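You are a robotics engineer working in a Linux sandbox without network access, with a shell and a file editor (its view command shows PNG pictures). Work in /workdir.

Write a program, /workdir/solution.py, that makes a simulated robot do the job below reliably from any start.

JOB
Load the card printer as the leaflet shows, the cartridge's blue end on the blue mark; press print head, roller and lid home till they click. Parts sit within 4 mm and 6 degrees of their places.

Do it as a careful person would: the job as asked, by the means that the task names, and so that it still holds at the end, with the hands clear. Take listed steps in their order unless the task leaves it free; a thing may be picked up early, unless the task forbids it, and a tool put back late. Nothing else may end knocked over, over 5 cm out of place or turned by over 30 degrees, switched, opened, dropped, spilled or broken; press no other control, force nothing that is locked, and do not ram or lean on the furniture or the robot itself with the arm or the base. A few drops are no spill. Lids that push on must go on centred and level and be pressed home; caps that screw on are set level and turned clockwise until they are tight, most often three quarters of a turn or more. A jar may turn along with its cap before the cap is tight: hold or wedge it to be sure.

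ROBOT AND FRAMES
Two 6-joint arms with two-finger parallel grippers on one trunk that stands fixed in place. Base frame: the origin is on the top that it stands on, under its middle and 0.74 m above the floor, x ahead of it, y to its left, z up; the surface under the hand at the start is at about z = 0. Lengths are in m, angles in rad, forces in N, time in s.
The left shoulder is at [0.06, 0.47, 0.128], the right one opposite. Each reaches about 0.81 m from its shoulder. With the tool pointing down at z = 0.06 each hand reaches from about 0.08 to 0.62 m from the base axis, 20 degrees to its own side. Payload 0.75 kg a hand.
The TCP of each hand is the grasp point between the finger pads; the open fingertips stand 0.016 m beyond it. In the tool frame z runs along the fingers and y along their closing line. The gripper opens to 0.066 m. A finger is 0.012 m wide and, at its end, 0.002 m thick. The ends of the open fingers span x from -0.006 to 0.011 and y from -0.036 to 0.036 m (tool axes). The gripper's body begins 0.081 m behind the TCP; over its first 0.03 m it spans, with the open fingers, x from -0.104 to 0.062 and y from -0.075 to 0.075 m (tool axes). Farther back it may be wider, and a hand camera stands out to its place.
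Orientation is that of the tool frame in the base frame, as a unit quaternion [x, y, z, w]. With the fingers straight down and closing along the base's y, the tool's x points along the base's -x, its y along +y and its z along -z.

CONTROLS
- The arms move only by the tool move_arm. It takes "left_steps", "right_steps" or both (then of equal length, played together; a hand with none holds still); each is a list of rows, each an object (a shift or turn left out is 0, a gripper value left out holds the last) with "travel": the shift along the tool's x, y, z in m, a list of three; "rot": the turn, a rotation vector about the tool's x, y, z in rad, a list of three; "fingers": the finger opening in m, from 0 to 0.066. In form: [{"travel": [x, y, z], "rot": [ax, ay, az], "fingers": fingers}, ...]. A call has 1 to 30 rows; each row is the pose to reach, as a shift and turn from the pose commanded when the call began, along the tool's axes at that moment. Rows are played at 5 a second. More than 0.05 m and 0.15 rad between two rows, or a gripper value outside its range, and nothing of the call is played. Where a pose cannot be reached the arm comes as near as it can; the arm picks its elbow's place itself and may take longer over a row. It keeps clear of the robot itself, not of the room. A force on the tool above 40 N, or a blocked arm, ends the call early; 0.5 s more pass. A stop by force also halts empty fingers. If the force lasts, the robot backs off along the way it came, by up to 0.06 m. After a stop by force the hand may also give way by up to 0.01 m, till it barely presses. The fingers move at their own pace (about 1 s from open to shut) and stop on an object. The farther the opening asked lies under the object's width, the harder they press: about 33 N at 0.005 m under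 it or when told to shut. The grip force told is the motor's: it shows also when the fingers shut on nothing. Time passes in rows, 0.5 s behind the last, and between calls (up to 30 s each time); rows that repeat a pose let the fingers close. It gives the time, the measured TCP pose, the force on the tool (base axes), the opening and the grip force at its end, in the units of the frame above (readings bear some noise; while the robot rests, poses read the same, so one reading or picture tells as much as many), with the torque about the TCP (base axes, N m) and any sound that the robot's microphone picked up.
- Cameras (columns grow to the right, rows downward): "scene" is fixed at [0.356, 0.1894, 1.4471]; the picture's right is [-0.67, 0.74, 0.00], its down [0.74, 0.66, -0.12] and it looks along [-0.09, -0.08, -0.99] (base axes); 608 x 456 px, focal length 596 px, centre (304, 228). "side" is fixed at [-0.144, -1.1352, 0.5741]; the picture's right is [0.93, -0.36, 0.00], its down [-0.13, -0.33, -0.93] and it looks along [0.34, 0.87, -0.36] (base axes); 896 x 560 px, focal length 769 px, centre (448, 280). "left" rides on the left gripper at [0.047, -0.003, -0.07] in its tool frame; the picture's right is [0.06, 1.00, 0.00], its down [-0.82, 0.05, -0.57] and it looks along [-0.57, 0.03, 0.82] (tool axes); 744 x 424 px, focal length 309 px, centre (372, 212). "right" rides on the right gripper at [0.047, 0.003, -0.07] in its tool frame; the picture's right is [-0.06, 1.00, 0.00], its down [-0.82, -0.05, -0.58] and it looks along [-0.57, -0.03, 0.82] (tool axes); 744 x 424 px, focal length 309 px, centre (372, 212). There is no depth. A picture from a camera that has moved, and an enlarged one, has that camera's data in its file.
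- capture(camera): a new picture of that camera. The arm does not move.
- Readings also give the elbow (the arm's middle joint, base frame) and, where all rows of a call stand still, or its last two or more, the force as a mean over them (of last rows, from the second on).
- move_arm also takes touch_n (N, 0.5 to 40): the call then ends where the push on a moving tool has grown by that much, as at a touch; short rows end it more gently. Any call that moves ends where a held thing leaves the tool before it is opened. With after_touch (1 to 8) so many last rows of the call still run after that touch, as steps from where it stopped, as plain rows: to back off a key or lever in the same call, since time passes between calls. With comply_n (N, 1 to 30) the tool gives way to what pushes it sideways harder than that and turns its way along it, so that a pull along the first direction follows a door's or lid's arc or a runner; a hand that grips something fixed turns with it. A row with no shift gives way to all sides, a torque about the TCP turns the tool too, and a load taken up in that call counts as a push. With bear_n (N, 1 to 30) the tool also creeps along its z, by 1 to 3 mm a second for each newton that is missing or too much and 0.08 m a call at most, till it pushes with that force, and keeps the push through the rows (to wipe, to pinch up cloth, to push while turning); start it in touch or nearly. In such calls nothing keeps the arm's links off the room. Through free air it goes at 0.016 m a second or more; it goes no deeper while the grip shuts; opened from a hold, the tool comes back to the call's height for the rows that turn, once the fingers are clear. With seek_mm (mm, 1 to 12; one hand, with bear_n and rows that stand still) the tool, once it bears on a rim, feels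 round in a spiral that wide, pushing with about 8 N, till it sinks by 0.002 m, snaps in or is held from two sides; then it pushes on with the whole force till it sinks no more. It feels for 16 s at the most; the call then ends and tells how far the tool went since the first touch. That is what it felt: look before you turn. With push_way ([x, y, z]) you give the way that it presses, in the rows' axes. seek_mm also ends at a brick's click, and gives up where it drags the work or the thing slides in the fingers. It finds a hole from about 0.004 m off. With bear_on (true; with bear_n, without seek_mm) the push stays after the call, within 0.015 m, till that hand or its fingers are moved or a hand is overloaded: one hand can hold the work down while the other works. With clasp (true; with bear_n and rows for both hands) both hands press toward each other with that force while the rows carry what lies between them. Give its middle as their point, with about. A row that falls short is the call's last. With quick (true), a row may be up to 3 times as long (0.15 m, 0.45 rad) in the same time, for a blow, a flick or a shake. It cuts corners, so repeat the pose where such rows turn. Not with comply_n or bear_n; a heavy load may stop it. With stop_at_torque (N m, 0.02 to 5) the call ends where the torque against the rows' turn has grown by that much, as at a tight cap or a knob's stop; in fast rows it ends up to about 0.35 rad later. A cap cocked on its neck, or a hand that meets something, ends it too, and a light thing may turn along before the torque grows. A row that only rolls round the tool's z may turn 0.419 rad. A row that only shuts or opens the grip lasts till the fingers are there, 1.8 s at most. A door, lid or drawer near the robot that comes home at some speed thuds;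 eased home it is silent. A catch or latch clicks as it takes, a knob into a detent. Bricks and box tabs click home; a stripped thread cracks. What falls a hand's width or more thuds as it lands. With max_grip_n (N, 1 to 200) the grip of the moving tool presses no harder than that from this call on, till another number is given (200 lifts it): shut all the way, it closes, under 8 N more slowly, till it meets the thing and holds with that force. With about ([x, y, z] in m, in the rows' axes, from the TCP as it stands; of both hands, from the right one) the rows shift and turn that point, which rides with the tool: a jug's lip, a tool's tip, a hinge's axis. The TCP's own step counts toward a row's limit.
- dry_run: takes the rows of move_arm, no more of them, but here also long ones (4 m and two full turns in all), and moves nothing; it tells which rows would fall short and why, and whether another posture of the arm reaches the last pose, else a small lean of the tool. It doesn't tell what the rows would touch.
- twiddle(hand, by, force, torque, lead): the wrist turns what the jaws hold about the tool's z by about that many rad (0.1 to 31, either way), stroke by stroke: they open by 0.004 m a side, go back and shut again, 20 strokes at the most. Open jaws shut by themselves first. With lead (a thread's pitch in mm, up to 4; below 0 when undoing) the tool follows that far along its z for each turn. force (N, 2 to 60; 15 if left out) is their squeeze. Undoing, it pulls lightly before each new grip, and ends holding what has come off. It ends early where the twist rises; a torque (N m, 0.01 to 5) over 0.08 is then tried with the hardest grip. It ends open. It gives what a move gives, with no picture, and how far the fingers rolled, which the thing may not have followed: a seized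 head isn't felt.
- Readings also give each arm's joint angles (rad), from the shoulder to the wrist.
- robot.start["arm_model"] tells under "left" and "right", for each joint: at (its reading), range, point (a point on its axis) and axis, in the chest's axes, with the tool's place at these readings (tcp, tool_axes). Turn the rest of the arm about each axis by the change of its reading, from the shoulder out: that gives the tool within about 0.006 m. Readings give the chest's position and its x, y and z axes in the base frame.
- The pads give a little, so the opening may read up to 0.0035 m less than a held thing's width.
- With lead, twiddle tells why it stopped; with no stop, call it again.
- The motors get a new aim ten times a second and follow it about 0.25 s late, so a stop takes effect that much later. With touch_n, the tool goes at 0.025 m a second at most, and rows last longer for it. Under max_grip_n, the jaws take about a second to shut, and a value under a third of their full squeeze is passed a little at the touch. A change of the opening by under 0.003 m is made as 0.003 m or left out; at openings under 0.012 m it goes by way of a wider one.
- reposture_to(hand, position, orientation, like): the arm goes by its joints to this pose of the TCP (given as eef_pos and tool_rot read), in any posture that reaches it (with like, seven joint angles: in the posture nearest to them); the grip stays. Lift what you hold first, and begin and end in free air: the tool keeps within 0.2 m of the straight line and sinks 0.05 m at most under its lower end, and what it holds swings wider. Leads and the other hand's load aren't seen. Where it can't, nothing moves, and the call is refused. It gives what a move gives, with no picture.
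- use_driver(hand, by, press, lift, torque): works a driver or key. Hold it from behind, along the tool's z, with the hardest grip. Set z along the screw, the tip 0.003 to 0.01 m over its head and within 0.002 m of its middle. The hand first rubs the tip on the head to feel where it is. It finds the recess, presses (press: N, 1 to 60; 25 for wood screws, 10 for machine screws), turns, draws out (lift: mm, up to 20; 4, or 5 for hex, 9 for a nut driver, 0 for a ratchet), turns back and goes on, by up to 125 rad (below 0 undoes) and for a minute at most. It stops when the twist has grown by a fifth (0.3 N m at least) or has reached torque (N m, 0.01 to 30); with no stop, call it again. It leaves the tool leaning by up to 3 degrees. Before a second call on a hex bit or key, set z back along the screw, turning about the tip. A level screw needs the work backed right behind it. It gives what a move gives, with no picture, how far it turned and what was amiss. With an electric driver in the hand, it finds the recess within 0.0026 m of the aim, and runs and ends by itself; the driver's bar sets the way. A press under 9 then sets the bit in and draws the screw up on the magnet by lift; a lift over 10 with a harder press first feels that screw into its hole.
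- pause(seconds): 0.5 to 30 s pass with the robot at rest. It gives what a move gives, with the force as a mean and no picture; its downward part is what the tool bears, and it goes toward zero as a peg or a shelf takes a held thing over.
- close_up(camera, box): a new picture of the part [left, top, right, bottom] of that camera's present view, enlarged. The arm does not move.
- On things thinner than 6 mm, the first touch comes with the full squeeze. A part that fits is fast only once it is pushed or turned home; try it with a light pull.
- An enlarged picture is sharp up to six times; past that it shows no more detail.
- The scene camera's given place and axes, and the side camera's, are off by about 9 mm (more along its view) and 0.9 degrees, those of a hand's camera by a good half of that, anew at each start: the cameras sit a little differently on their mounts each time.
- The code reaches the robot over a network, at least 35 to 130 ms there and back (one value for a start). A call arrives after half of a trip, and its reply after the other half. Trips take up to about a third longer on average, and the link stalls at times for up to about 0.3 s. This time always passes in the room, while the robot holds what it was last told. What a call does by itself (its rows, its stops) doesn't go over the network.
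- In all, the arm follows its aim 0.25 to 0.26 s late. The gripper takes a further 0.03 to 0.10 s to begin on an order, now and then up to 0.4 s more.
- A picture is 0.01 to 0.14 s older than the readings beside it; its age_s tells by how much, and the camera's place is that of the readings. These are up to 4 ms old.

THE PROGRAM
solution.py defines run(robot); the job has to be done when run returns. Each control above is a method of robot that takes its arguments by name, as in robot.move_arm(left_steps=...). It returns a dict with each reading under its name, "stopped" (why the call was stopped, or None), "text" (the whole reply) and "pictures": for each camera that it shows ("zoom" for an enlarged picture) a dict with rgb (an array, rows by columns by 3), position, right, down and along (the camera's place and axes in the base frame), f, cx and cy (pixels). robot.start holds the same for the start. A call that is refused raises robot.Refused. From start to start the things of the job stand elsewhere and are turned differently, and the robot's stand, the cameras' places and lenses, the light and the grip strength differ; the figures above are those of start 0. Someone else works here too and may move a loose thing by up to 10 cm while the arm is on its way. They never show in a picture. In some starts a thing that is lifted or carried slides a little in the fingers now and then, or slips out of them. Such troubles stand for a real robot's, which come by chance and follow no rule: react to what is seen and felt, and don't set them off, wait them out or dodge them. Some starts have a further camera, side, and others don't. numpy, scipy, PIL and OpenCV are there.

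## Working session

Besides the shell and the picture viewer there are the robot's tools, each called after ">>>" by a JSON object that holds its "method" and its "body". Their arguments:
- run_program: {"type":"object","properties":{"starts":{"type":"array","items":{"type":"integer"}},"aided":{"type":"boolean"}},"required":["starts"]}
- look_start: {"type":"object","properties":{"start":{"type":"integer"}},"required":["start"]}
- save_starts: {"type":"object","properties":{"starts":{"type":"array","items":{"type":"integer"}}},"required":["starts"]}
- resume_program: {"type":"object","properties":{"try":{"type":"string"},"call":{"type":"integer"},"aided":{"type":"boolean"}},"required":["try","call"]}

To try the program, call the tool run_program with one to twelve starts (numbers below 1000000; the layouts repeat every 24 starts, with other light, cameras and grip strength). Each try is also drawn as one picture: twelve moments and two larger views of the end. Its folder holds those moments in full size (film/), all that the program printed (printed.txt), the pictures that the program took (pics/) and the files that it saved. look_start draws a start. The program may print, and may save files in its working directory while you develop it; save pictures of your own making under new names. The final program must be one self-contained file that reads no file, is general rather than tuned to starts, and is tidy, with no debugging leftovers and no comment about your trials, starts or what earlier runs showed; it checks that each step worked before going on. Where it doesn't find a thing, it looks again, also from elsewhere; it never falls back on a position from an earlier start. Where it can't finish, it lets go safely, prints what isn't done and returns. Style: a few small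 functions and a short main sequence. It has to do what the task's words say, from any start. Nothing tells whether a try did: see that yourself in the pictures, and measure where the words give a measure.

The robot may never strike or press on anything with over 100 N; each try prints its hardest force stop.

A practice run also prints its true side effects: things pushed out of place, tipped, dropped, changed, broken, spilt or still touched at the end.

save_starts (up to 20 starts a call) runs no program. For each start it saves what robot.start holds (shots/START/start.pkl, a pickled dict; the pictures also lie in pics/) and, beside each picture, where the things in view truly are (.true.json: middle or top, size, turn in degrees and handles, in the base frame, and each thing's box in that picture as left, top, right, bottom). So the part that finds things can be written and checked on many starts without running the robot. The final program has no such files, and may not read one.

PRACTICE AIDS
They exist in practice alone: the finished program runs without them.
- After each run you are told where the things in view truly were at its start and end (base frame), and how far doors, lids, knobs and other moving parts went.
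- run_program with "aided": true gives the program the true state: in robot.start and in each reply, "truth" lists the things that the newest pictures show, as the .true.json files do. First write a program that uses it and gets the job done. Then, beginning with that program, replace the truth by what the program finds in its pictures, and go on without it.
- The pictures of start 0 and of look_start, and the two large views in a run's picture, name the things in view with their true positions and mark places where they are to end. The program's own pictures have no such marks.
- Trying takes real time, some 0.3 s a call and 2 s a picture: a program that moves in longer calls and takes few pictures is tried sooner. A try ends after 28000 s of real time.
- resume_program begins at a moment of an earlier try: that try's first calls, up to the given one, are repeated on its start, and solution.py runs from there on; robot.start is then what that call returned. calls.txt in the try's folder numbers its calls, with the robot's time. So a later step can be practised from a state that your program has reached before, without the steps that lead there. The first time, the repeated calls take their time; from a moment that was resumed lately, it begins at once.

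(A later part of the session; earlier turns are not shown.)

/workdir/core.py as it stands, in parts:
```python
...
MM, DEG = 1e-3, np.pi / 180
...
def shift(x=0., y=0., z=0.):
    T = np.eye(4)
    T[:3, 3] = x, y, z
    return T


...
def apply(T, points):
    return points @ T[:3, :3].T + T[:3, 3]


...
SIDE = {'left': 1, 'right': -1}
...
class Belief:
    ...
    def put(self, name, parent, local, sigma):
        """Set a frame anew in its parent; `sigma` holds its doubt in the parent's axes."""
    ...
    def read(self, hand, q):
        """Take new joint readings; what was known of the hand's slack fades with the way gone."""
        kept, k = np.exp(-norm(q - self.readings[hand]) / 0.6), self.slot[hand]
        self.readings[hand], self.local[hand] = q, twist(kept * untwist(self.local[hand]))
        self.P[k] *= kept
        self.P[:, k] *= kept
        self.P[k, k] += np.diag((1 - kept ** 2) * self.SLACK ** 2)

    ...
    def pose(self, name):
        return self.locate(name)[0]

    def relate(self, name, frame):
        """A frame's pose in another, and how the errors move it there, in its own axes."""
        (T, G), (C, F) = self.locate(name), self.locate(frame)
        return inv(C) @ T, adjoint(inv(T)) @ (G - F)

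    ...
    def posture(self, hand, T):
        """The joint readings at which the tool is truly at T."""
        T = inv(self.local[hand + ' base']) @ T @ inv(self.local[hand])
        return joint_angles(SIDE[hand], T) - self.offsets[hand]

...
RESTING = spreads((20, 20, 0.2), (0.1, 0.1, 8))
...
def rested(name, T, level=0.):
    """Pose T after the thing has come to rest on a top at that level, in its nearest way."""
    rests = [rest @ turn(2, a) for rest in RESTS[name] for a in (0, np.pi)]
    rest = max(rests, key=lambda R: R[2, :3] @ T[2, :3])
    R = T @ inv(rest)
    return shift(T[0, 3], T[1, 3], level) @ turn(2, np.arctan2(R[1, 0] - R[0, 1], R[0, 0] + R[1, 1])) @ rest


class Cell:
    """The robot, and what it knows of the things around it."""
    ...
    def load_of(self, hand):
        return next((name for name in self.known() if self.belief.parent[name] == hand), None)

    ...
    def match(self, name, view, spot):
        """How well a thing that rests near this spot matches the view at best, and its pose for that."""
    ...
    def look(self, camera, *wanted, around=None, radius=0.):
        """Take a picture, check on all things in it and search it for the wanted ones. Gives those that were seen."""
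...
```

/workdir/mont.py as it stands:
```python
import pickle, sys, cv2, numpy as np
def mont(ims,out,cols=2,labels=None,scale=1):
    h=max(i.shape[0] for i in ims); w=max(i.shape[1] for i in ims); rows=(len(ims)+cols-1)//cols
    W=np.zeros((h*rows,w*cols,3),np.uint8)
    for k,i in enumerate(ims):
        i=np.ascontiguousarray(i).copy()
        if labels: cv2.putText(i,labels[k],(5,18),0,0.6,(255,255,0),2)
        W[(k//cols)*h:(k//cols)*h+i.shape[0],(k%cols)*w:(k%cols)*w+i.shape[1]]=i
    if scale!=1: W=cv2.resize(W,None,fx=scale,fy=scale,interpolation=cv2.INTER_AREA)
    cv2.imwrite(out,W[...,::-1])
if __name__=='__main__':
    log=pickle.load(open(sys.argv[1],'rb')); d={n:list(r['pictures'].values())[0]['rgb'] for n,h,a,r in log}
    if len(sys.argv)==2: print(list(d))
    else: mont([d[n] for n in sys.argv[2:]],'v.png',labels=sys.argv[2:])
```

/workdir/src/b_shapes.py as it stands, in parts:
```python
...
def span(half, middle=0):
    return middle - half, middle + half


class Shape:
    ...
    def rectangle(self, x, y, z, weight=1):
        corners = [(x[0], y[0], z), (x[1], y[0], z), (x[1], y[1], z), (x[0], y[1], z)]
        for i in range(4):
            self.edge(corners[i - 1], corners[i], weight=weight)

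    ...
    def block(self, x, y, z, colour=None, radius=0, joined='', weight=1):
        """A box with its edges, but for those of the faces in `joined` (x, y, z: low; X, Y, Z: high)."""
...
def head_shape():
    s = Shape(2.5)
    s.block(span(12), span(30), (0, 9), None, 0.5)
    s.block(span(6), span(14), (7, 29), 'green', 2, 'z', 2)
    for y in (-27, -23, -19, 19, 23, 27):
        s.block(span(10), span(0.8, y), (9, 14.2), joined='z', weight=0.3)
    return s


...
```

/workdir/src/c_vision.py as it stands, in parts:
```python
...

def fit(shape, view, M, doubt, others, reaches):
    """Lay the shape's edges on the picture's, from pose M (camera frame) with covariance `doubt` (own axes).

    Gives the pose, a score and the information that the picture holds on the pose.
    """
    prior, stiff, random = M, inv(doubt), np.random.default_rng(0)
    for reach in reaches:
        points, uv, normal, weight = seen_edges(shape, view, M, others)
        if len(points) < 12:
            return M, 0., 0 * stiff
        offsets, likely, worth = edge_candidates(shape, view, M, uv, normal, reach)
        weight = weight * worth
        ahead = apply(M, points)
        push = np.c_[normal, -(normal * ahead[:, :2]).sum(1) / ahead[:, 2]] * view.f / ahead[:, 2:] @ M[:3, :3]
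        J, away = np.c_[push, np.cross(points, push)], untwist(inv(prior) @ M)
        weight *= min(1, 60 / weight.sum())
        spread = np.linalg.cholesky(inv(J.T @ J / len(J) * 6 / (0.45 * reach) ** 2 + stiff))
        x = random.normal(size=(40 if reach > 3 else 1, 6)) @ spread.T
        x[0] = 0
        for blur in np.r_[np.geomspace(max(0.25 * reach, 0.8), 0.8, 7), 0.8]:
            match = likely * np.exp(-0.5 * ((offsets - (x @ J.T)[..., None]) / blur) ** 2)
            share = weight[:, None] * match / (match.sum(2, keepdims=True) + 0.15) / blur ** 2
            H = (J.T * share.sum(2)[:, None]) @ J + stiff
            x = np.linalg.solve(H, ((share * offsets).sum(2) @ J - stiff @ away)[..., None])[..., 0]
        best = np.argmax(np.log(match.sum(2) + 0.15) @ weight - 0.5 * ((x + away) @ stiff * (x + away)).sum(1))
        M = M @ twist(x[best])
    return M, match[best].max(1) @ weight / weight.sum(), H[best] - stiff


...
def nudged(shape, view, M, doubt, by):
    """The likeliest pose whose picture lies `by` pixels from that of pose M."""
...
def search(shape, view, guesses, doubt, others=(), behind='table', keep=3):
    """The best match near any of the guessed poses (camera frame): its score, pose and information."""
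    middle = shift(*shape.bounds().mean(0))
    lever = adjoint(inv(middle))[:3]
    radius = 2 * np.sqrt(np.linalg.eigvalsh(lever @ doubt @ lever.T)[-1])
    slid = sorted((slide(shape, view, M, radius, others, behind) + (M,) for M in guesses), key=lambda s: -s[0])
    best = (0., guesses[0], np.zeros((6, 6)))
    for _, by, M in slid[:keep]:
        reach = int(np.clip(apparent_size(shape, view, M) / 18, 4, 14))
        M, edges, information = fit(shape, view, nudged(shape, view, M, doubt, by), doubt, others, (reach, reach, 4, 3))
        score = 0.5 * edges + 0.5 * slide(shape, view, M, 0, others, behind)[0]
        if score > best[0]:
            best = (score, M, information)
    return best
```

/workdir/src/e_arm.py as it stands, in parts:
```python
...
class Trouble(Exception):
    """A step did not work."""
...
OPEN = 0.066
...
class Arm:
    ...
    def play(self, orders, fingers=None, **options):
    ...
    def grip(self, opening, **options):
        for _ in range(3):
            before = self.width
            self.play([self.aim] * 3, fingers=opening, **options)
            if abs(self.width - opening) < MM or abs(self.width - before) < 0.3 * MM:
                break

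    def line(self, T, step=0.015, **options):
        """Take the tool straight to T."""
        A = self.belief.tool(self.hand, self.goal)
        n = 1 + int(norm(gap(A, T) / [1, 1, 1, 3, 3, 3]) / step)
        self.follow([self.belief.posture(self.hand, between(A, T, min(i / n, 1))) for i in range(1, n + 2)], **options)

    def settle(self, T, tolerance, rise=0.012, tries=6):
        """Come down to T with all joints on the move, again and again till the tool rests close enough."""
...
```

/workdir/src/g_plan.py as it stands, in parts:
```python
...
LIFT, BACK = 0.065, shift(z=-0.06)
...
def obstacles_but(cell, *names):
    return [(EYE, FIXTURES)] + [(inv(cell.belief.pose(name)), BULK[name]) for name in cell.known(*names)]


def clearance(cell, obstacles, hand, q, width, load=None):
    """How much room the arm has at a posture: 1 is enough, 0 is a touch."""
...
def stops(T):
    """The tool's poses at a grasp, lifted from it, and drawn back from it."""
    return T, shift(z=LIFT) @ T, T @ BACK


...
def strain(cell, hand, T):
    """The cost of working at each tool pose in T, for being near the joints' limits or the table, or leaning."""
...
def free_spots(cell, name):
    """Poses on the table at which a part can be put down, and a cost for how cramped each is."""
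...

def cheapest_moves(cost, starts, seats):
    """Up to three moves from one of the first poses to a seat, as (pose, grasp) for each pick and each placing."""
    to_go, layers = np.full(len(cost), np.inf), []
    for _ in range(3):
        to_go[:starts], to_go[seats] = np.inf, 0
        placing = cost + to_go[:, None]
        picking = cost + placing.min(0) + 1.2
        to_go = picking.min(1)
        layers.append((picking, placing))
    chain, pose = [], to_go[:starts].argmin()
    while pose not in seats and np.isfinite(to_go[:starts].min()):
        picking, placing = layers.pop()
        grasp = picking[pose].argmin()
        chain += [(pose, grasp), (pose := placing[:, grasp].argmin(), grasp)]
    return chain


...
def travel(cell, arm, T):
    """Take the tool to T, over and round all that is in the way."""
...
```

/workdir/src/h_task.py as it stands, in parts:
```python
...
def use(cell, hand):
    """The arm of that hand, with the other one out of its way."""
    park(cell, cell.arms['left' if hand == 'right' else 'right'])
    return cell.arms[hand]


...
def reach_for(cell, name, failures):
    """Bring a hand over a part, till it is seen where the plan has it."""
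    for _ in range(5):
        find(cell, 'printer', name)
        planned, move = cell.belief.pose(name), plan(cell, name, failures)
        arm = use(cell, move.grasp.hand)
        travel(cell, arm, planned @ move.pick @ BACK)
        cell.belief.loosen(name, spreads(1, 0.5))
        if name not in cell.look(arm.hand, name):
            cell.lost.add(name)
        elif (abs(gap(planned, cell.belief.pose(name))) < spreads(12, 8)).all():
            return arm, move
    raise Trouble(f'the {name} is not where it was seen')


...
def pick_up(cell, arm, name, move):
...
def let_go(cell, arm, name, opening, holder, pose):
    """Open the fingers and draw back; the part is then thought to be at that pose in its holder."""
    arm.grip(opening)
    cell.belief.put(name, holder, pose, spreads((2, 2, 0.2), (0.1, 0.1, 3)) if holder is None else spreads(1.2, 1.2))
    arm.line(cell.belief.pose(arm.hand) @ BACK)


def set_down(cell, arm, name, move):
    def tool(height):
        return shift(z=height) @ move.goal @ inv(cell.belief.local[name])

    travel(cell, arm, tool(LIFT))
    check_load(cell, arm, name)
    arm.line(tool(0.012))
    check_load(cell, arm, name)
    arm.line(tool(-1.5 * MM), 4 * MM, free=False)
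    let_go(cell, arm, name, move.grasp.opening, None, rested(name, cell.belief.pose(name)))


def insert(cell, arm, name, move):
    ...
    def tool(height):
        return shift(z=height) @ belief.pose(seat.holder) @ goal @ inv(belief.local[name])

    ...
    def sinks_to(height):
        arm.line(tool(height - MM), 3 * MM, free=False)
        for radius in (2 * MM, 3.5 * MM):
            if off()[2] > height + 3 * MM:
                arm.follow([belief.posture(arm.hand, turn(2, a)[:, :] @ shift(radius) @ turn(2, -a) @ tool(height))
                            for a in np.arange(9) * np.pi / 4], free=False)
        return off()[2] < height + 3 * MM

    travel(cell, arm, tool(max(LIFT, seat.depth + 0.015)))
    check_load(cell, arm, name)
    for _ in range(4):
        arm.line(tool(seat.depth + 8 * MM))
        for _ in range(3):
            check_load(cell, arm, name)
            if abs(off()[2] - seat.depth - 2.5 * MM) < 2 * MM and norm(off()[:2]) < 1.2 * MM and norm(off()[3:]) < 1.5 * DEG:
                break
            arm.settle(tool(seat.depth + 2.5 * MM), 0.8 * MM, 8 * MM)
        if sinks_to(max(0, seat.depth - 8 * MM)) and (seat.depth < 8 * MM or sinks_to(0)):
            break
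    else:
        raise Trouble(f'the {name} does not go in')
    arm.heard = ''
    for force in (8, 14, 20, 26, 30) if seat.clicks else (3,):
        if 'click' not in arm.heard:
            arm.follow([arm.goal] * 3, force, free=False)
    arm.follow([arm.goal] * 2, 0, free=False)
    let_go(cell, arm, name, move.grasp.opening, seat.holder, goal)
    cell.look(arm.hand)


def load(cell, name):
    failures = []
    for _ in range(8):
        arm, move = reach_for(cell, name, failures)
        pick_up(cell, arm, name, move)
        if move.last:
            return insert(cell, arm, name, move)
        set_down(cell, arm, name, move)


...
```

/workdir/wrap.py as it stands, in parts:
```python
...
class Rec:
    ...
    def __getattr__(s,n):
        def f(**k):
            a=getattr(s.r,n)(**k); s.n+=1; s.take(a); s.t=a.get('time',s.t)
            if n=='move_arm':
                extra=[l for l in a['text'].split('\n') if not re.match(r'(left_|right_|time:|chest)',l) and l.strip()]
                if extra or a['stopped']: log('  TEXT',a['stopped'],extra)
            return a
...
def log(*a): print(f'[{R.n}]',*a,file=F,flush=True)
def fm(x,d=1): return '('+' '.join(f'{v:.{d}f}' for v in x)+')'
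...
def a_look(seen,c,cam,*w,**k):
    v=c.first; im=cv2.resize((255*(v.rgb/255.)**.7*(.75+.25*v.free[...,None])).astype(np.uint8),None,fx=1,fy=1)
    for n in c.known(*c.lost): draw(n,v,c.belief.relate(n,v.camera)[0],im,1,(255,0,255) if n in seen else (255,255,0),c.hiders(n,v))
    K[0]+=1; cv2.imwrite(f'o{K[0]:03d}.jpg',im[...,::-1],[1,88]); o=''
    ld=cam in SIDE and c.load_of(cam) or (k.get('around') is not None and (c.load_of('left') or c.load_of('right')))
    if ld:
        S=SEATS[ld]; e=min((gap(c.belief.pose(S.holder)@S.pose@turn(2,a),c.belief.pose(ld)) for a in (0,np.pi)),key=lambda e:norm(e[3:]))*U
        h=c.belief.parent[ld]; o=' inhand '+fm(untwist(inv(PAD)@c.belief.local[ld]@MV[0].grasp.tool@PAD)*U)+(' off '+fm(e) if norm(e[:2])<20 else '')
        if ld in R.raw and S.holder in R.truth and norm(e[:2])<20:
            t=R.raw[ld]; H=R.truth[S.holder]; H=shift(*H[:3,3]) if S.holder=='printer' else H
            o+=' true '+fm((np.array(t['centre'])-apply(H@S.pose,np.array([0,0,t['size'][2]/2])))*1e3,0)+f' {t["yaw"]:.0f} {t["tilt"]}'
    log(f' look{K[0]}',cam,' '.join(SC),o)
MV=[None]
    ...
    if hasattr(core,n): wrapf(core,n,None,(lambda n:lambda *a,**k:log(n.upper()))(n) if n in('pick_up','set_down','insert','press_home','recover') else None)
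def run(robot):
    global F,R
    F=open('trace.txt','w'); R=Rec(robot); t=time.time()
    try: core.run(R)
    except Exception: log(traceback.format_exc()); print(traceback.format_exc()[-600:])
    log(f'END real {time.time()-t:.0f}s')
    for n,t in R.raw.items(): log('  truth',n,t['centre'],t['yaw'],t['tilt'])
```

```bash
cd /workdir && sed -i "s/r'(left_|right_|time:|chest)'/r'(left_|right_|time:|chest|\\\\w+ joints allow)'/" wrap.py && cat > ov.py <<'EOF'
import sys,cv2,glob,os
from mont import mont
# ov.py RUN n n n ... [crop=x0,y0,x1,y1] [s=scale] [c=cols] [raw]
a=sys.argv[2:]; o=dict(x.split('=') for x in a if '=' in x); ns=[int(x) for x in a if x.isdigit()]
ims=[cv2.imread(f'{sys.argv[1]}/o{n:03d}.jpg')[...,::-1] for n in ns]
if 'crop' in o: x0,y0,x1,y1=map(int,o['crop'].split(',')); ims=[i[y0:y1,x0:x1] for i in ims]
s=float(o.get('s',1)); ims=[cv2.resize(i,None,fx=s,fy=s,interpolation=cv2.INTER_CUBIC if s>1 else cv2.INTER_AREA) for i in ims]
if os.path.exists('v.png'): os.remove('v.png')
mont(ims,'v.png',int(o.get('c',2)),[str(n) for n in ns])
EOF
python3 ov.py runs/015_start2 8 12 13 14 16 19 crop=172,20,572,320 s=1.25 c=3; wc -l src/*; ls runs/015_start2/pics | head -5
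```

```text
  140 src/a_geometry.py
  202 src/b_shapes.py
  193 src/c_vision.py
   89 src/d_belief.py
   93 src/e_arm.py
  159 src/f_look.py
  186 src/g_plan.py
  158 src/h_task.py
 1220 total
000_left.json
000_left.png
000_right.json
000_right.png
000_scene.json
```

View /workdir/v.png

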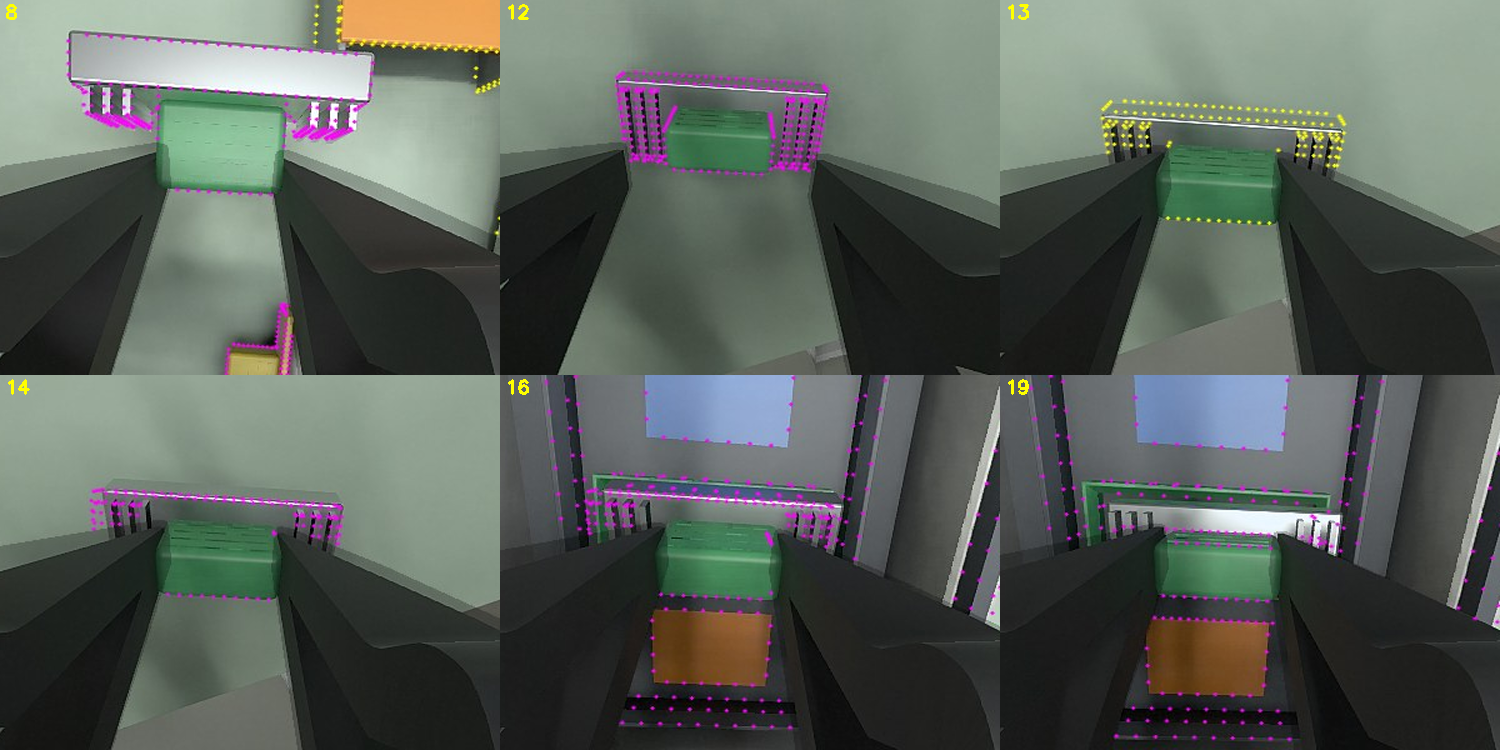

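```bash
cd /workdir && python3 - <<'EOF'
p='src/c_vision.py'; s=open(p).read()
s=s.replace('''def fit(shape, view, M, doubt, others, reaches):
    """Lay the shape's edges on the picture's, from pose M (camera frame) with covariance `doubt` (own axes).
''','''def fit(shape, view, M, prior, doubt, others, reaches):
    """Lay the shape's edges on the picture's, from pose M (camera frame); `doubt` is the covariance of the prior pose.
''').replace("prior, stiff, random = M, inv(doubt), np.random.default_rng(0)","stiff, random = inv(doubt), np.random.default_rng(0)")
s=s.replace("np.argmax(np.log(match.sum(2) + 0.15) @ weight - 0.5 *","np.argmax(0.5 * np.log(match.sum(2) + 0.15) @ weight - 0.5 *")
s=s.replace("""        M, edges, information = fit(shape, view, nudged(shape, view, M, doubt, by), doubt, others, (reach, reach, 4, 3))""","""        M, edges, information = fit(shape, view, nudged(shape, view, M, doubt, by), M, doubt, others, (reach, reach, 4, 3))""")
open(p,'w').write(s)
p='src/b_shapes.py'; s=open(p).read()
s=s.replace("""    s.block(span(6), span(14), (7, 29), 'green', 2, 'z', 2)
""","""    s.block(span(6), span(14), (7, 29), 'green', 2, 'z', 2)
    s.rectangle(span(6), span(14), 9.3, 2)
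""")
open(p,'w').write(s)
s=open('wrap.py').read()
s=s.replace("def run(robot):","""HELD=[]; BLIND=os.path.exists('/workdir/BLIND')
_s=Cell.sight
def sight(c,n,v):
    if c.belief.parent[n] in SIDE:
        HELD.append(dict(name=n,k=K[0]+1,cam=v.camera,rgb=v.rgb,f=v.f,centre=v.centre,table=v.table,free=v.free,M=c.belief.relate(n,v.camera)[0],local=c.belief.local[n],true=R.raw.get(n),pose=c.belief.pose(n),tool=MV[0].grasp.tool))
        if BLIND: return True
    return _s(c,n,v)
Cell.sight=sight
def run(robot):""").replace("    log(f'END real","    pickle.dump(HELD,open('held.pkl','wb'))\n    log(f'END real")
open('wrap.py','w').write(s)
EOF
touch BLIND; python3 -c "import solution"
```

```text
(no output)
```

>>> {"method": "run_program", "body": {"starts": [2], "aided": true}}

```text
start 2: the program ran to its end; ended at 594 s after 335 calls; force stops 0; side effects: none; picture: runs/016_start2/film.png
truly, at the start (base frame, m): ribbon cartridge middle [0.417, 0.221, 0.031], turned 7.0 degrees; card hopper middle [0.112, -0.141, 0.028], turned -85.0 degrees; blank card pack middle [0.358, 0.446, 0.015], turned -148.0 degrees; card weight middle [0.615, 0.306, 0.017], turned -121.0 degrees; print head middle [0.31, 0.283, 0.012], turned -173.0 degrees; cleaning roller middle [0.222, 0.247, 0.01], turned 93.0 degrees; printer lid middle [0.402, -0.4, 0.028], turned 98.0 degrees; card printer middle [0.355, -0.015, 0.053], turned -90.0 degrees; card printer leaflet middle [0.612, -0.014, 0.133], turned -92.0 degrees
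truly, at the end (base frame, m): ribbon cartridge middle [0.355, 0.07, 0.091], turned -90.0 degrees; card hopper middle [0.355, -0.126, 0.088], turned -90.0 degrees; blank card pack middle [0.355, -0.127, 0.079], turned 90.0 degrees; card weight middle [0.354, -0.128, 0.111], turned 90.0 degrees; print head middle [0.355, 0.07, 0.075], turned -90.0 degrees; cleaning roller middle [0.355, -0.018, 0.082], turned 90.0 degrees; printer lid middle [0.355, 0.05, 0.126], turned -90.0 degrees
```

```bash
cd /workdir && cp -r src src_ok1; sed -n '/^.[0-9]*. INSERT/,/PLAN/p' runs/016_start2/trace.txt | grep -v ' grip ' | sed 's/inhand ([^)]*)//; s/  */ /g' | cut -c1-200; tail -12 runs/016_start2/trace.txt | head -3
```

```text
[58] INSERT
[60] look14 left pri58/3 pac57/0 off (-1.0 -6.7 63.8 0.2 0.0 -0.0) true (-1 -7 62) -90 1
[62] look15 left pri61/2 pac43/0 off (2.4 -0.3 12.9 -0.4 -0.1 0.7) true (2 -1 11) -89 0
[66] settle (0.3 0.0 0.6 0.0 -0.2 -0.1) 4 calls
[67] look16 left pri58/2 pac42/0 off (0.3 -0.2 10.1 -0.2 -0.0 0.0) true (1 0 9) -90 0
[68] touch push 0.0 lag (0.2 0.3 2.2 -0.0 -0.0 0.0) F (1 -2 4)
[69] touch push 8 lag (0.3 0.2 1.9 -0.3 0.1 0.2) F (0 -1 13)
[70] touch push 14 lag (0.3 0.4 1.8 -0.1 0.2 0.2) F (-1 -0 16)
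[71] TEXT None ['heard: snap']
[71] touch push 20 lag (-0.3 0.6 0.7 -0.0 0.3 0.2) F (-2 2 21)
[72] touch push 26 lag (-0.3 0.6 0.6 -0.0 0.3 0.2) F (-1 1 28)
[73] touch push 30 lag (-0.3 0.7 0.6 -0.0 0.3 0.2) F (-3 4 29)
[74] touch push 0 lag (-0.3 0.5 0.8 0.3 0.5 0.2) F (-7 8 4)
[77] look17 left pri63/0 hea76/1 car68/1 pac56/0 
[77] PLAN roller left 28 lean 10>10 (0.22 0.23) > (0.53 0.48) t=129.9
[123] INSERT
[126] look31 left pri58/2 hea68/4 hop44/2 off (-2.1 1.0 65.1 -0.3 0.0 0.2) true (-2 2 65) 90 0
[128] look32 left pri60/0 hea66/2 off (0.1 -2.2 16.0 -0.2 -0.0 -0.0) true (0 -1 16) 90 0
[132] settle (-0.3 0.3 1.1 -0.3 -0.1 -0.1) 4 calls
[133] look33 left pri58/0 hea63/2 off (-0.1 -0.3 11.2 -0.5 -0.1 -0.1) true (0 1 11) 90 0
[134] touch push 0.0 lag (-0.0 -0.3 2.2 -0.2 0.1 0.1) F (1 -1 2)
[135] touch push 8 lag (0.3 -0.5 0.6 -0.2 0.1 0.1) F (2 -3 12)
[136] touch push 14 lag (0.3 -0.6 0.5 -0.2 0.1 -0.2) F (1 -2 16)
[137] TEXT None ['heard: snap']
[137] touch push 20 lag (0.1 -0.6 -0.5 -0.2 0.1 -0.2) F (2 -4 21)
[138] touch push 26 lag (0.1 -0.5 -0.6 -0.2 0.1 -0.2) F (4 -6 28)
[139] touch push 30 lag (0.1 -0.5 -0.6 -0.2 0.1 -0.2) F (4 -7 30)
[140] touch push 0 lag (0.0 -0.6 -0.4 -0.2 0.1 -0.2) F (2 -3 7)
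[143] look34 left pri62/1 hea75/2 rol64/8 
[143] PLAN cartridge left 34 lean 10>10 (0.42 0.22) > seat t=241.2
[155] INSERT
[159] look38 left pac44/1 off (-2.4 -2.2 60.7 0.2 0.0 -0.1) true (-2 -3 60) -91 0
[161] look39 left off (-1.9 -0.9 21.8 -0.3 -0.2 -0.8) true (-2 -2 21) -91 0
[166] settle (-0.3 0.4 0.5 -0.1 -0.0 -0.1) 5 calls
[167] look40 left off (-0.2 -0.1 14.8 -0.3 0.0 -0.1) true (0 -1 14) -90 0
[168] touch push 0.0 lag (0.7 0.9 0.6 0.0 0.2 0.1) F (1 -1 1)
[169] touch push 0.0 lag (0.1 1.5 0.7 -0.1 0.2 -0.1) F (2 -2 1)
[170] touch push 3 lag (0.0 1.7 0.6 0.0 0.1 -0.1) F (1 -1 5)
[171] touch push 0 lag (0.1 1.6 0.6 -0.1 0.2 -0.1) F (1 -2 4)
[174] look41 left car74/0 pac44/0 
[174] PLAN lid right 12 lean 30>30 (0.40 -0.40) > seat t=300.4
[186] INSERT
[190] look45 right off (0.5 -2.1 64.6 -0.4 -0.1 -0.1) true (0 -5 65) -90 1
[192] look46 right off (-2.5 0.9 9.9 -0.4 0.2 -0.2) true (-3 -2 10) -90 1
[195] settle (-0.2 -0.3 0.1 0.1 0.0 0.1) 3 calls
[196] look47 right off (0.0 0.2 9.1 0.1 -0.1 -0.0) true (-1 -3 9) -90 0
[197] touch push 0.0 lag (0.4 1.2 2.4 0.6 -0.1 -0.0) F (3 6 4)
[198] touch push 8 lag (0.1 1.1 1.3 0.6 -0.1 -0.1) F (1 6 8)
[199] touch push 14 lag (0.2 1.2 1.0 0.7 -0.0 -0.1) F (4 7 15)
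[200] touch push 20 lag (0.1 1.2 0.8 0.6 -0.1 -0.1) F (3 9 20)
[201] TEXT None ['heard: snap']
[201] touch push 26 lag (0.5 1.9 -0.2 0.8 -0.1 -0.1) F (1 7 20)
[202] touch push 30 lag (0.5 1.8 -0.2 0.8 -0.1 -0.1) F (4 10 25)
[203] touch push 0 lag (0.4 2.1 -0.3 0.8 0.0 -0.1) F (-0 3 -1)
[206] look48 right lid67/2 
[206] PLAN hopper right 3 lean 0>0 (0.11 -0.14) > seat t=357.3
[216] INSERT
[218] look52 right off (-1.7 0.6 64.6 0.2 -0.2 -0.0) true (-2 -1 65) -90 0
[220] look53 right off (-1.5 -0.1 18.2 -0.3 0.2 -0.0) true (-2 -1 18) -90 1
[225] settle (0.3 -0.0 -0.1 0.1 0.2 -0.1) 5 calls
[226] look54 right off (-0.2 0.3 14.0 0.0 0.2 -0.1) true (0 -1 14) -90 0
[227] touch push 0.0 lag (0.2 -0.6 0.4 0.1 0.2 -0.1) F (1 1 3)
[228] touch push 0.0 lag (0.7 -0.2 0.2 0.1 0.2 -0.0) F (0 1 2)
[229] touch push 3 lag (0.7 -0.7 -0.3 -0.0 0.1 -0.0) F (1 2 8)
[230] touch push 0 lag (0.7 -0.8 -0.1 -0.0 0.1 0.1) F (-1 -0 3)
[233] look55 right hop63/0 
[233] PLAN pack left 54 lean 0>0 (0.36 0.45) > (0.17 -0.00) t=396.8
[268] INSERT
[270] look64 right lid76/1 wei75/0 off (0.4 -2.5 63.4 -0.4 0.3 0.1) true (1 -1 65) 91 1
[272] look65 right lid69/1 wei79/0 off (2.2 -2.9 62.5 -0.4 -0.1 -0.3) true (3 -1 64) 90 0
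[278] settle (-0.2 0.1 0.5 -0.1 -0.1 -0.0) 6 calls
[279] look66 right lid73/1 wei75/0 off (-0.0 -0.6 55.9 -0.3 -0.1 -0.1) true (0 1 57) 91 1
[280] touch push 0.0 lag (-0.0 -1.6 -0.3 -0.1 0.1 -0.1) F (-0 1 1)
[281] touch push 0.0 lag (-0.7 -2.2 0.8 0.1 -0.2 -0.4) F (2 0 3)
[282] touch push 3 lag (-0.7 -2.2 0.5 0.1 -0.2 -0.4) F (-2 -2 6)
[283] touch push 0 lag (-0.7 -2.2 0.5 0.1 -0.2 -0.4) F (0 1 6)
[286] look67 right lid78/0 hop58/1 pac67/2 wei86/0 
[286] PLAN weight left 36 lean 20>20 (0.62 0.31) > (0.17 -0.00) t=498.9
[320] INSERT
[322] look76 right hop61/4 off (0.5 -0.9 64.8 -0.2 -0.0 -0.1) true (1 -1 66) 90 1
[324] look77 right hop62/4 off (-0.6 -1.1 32.5 -0.1 0.1 -0.5) true (0 -1 33) 90 0
[326] settle (-0.0 0.4 -0.5 -0.3 0.0 0.2) 2 calls
[327] look78 right hop60/2 off (-0.6 0.2 25.2 -0.3 -0.1 0.1) true (0 0 26) 90 1
[328] touch push 0.0 lag (0.4 0.0 0.5 0.2 0.3 0.1) F (-0 0 2)
[329] touch push 0.0 lag (-0.4 -1.4 1.7 0.2 0.2 0.1) F (0 2 3)
[330] touch push 3 lag (-0.7 -1.9 1.3 0.3 0.2 0.1) F (1 2 8)
[331] touch push 0 lag (-0.7 -1.9 1.3 0.3 0.2 0.1) F (-2 -2 4)
[334] look79 right hop50/2 wei76/5 
[335] END real 453s
[335] truth cartridge [0.355, 0.07, 0.091] -90.0 0
[335] truth hopper [0.355, -0.126, 0.088] -90.0 0
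[335] truth pack [0.355, -0.127, 0.079] 90.0 0
[335] truth weight [0.354, -0.128, 0.111] 90.0 0
[335] truth head [0.355, 0.07, 0.075] -90.0 0
[335] truth roller [0.355, -0.018, 0.082] 90.0 0
[335] truth lid [0.355, 0.05, 0.126] -90.0 0
[330]   touch push 3 lag (-0.7 -1.9 1.3 0.3 0.2 0.1) F (1 2 8)
[331]   touch push 0 lag (-0.7 -1.9 1.3 0.3 0.2 0.1) F (-2 -2 4)
[332]   grip 54 -> 54.4 0.1N
```

```bash
cd /workdir && python3 ov.py runs/016_start2 16 20 24 33 40 47 54 66 78 s=.68 c=3
```

```text
(no output)
```

View /workdir/v.png

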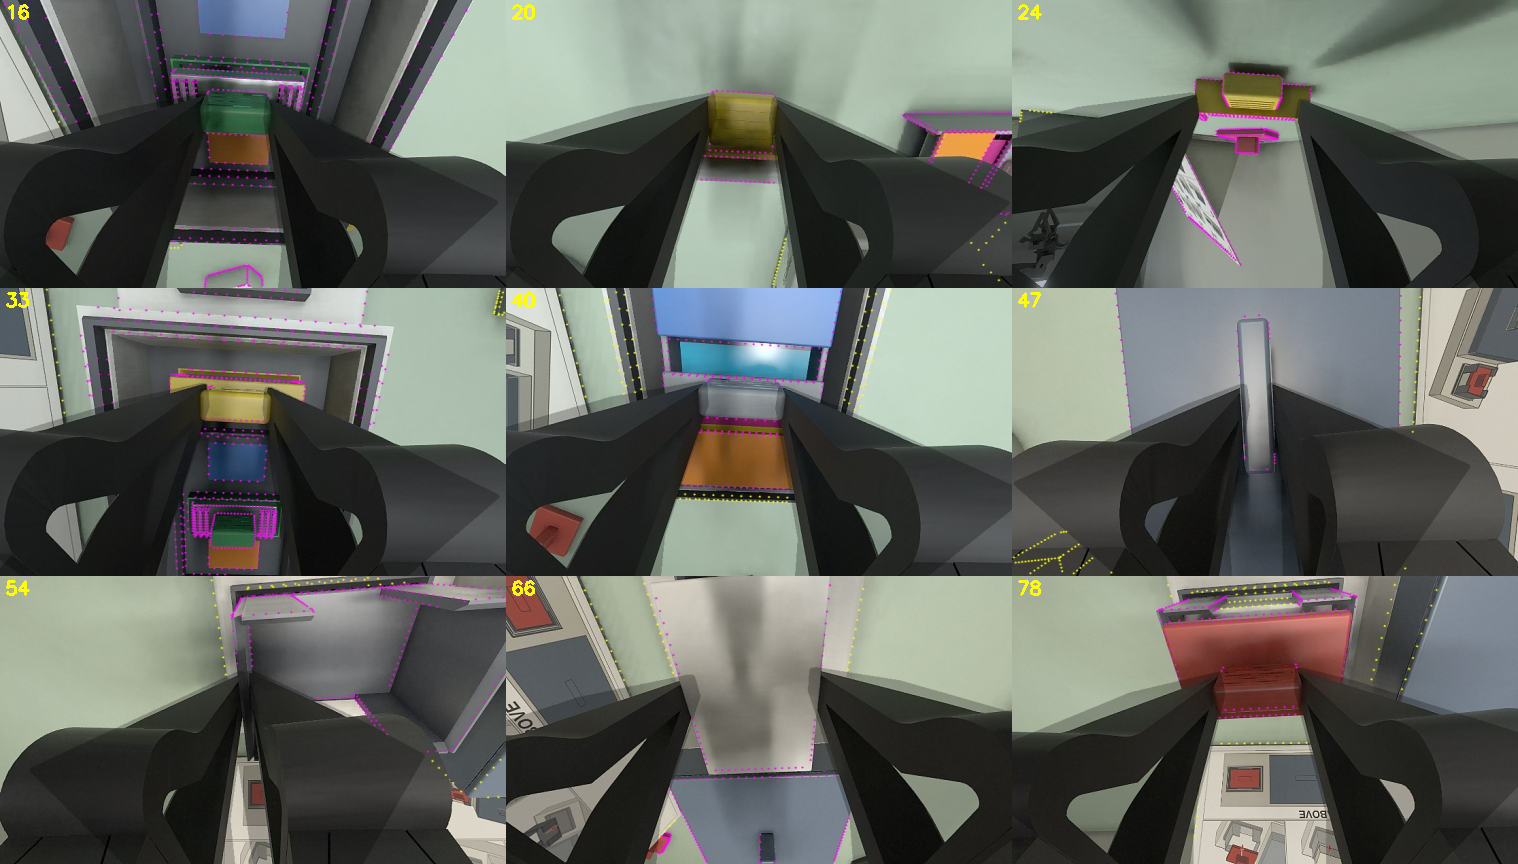

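```bash
cd /workdir && python3 - <<'EOF'
p='src/h_task.py'; s=open(p).read()
s=s.replace("""        arm = use(cell, move.grasp.hand)
        travel(cell, arm, planned""","""        arm = use(cell, move.grasp.hand)
        arm.grip(OPEN)
        if move.last:
            travel(cell, arm, shift(z=LIFT) @ move.goal @ move.grasp.tool)
            cell.look(arm.hand)
        travel(cell, arm, planned""")
s=s.replace("if 'click' not in arm.heard:","if 'snap' not in arm.heard and 'click' not in arm.heard:")
s=s.replace("""        if sinks_to(max(0, seat.depth - 8 * MM)) and (seat.depth < 8 * MM or sinks_to(0)):
            break
""","""        if sinks_to(max(0, seat.depth - 8 * MM)):
            if seat.holder == 'hopper':
                arm.settle(tool(2.5 * MM), 0.8 * MM, 8 * MM)
            if seat.depth < 8 * MM or sinks_to(0):
                break
""")
a=s.index('def load(cell'); b=s.index('def run(')
s=s[:a]+'''def recover(cell, name):
    """Get the hands empty and clear, and the part back on the table if it is still held."""
    for hand, arm in cell.arms.items():
        if cell.load_of(hand) and arm.width > 1.2 * MM:
            arm.line(shift(z=0.05) @ cell.belief.pose(hand))
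            set_down(cell, arm, name, resting_place(cell, hand, name), min(OPEN, arm.width + 0.018))
        else:
            if cell.load_of(hand):
                cell.belief.put(name, None, rested(name, cell.belief.pose(name)), RESTING)
            arm.grip(min(OPEN, arm.width + 0.018))
            if cell.belief.pose(hand)[2, 3] < 0.2:
                arm.line(cell.belief.pose(hand) @ BACK)
    cell.lost.add(name)


def load(cell, name):
    failures = []
    for _ in range(8):
        arm, move = reach_for(cell, name, failures)
        try:
            pick_up(cell, arm, name, move)
            if move.last:
                return insert(cell, arm, name, move)
            set_down(cell, arm, name, move.goal, move.grasp.opening)
        except Trouble:
            failures.append(move.grasp)
            recover(cell, name)
    raise Trouble(f'the {name} is not in')


'''+s[b:]
s=s.replace("def set_down(cell, arm, name, move):","def set_down(cell, arm, name, place, opening):").replace("shift(z=height) @ move.goal @ inv","shift(z=height) @ place @ inv").replace("let_go(cell, arm, name, move.grasp.opening, None,","let_go(cell, arm, name, opening, None,")
open(p,'w').write(s)
p='src/g_plan.py'; s=open(p).read()
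s=s.replace('''def cheapest_moves''','''def resting_place(cell, hand, name):
    """Where the part in this hand is best put down."""
    spots, cramped = free_spots(cell, name)
    tools, obstacles = spots @ inv(cell.belief.local[name]), obstacles_but(cell, name)
    cost = strain(cell, hand, tools) + cramped
    for k in np.argsort(cost)[:np.isfinite(cost).sum()]:
        if all(clearance(cell, obstacles, hand, cell.belief.posture(hand, T), OPEN) > 0.6 for T in stops(tools[k])):
            return spots[k]
    raise Trouble(f'there is no room for the {name}')


def cheapest_moves''')
open(p,'w').write(s)
p='src/e_arm.py'; s=open(p).read()
s=s.replace("""        for _ in range(3):
            before = self.width
            self.play([self.aim] * 3, fingers=opening, **options)
            if abs(self.width - opening) < MM or abs(self.width - before) < 0.3 * MM:
                break
""","""        before = np.inf
        while abs(self.width - opening) > 1.5 * MM and abs(self.width - before) > 0.3 * MM:
            before = self.width
            self.play([self.aim] * 3, fingers=opening, **options)
""")
open(p,'w').write(s)
s=open('wrap.py').read()
s=s.replace("""    log(f' look{K[0]}'""","""    if ld and ld in R.raw:
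        t=R.raw[ld]; T=c.belief.pose(ld); o+=' ERR '+fm((np.array(t['centre'])-apply(T,np.array([0,0,t['size'][2]/2])))*1e3,0)+f' tilt {t["tilt"]}/{np.arccos(min(1,T[2,2]))/DEG:.0f}'
    log(f' look{K[0]}'""")
open('wrap.py','w').write(s)
EOF
python3 -c "import solution"
```

```text
(no output)
```

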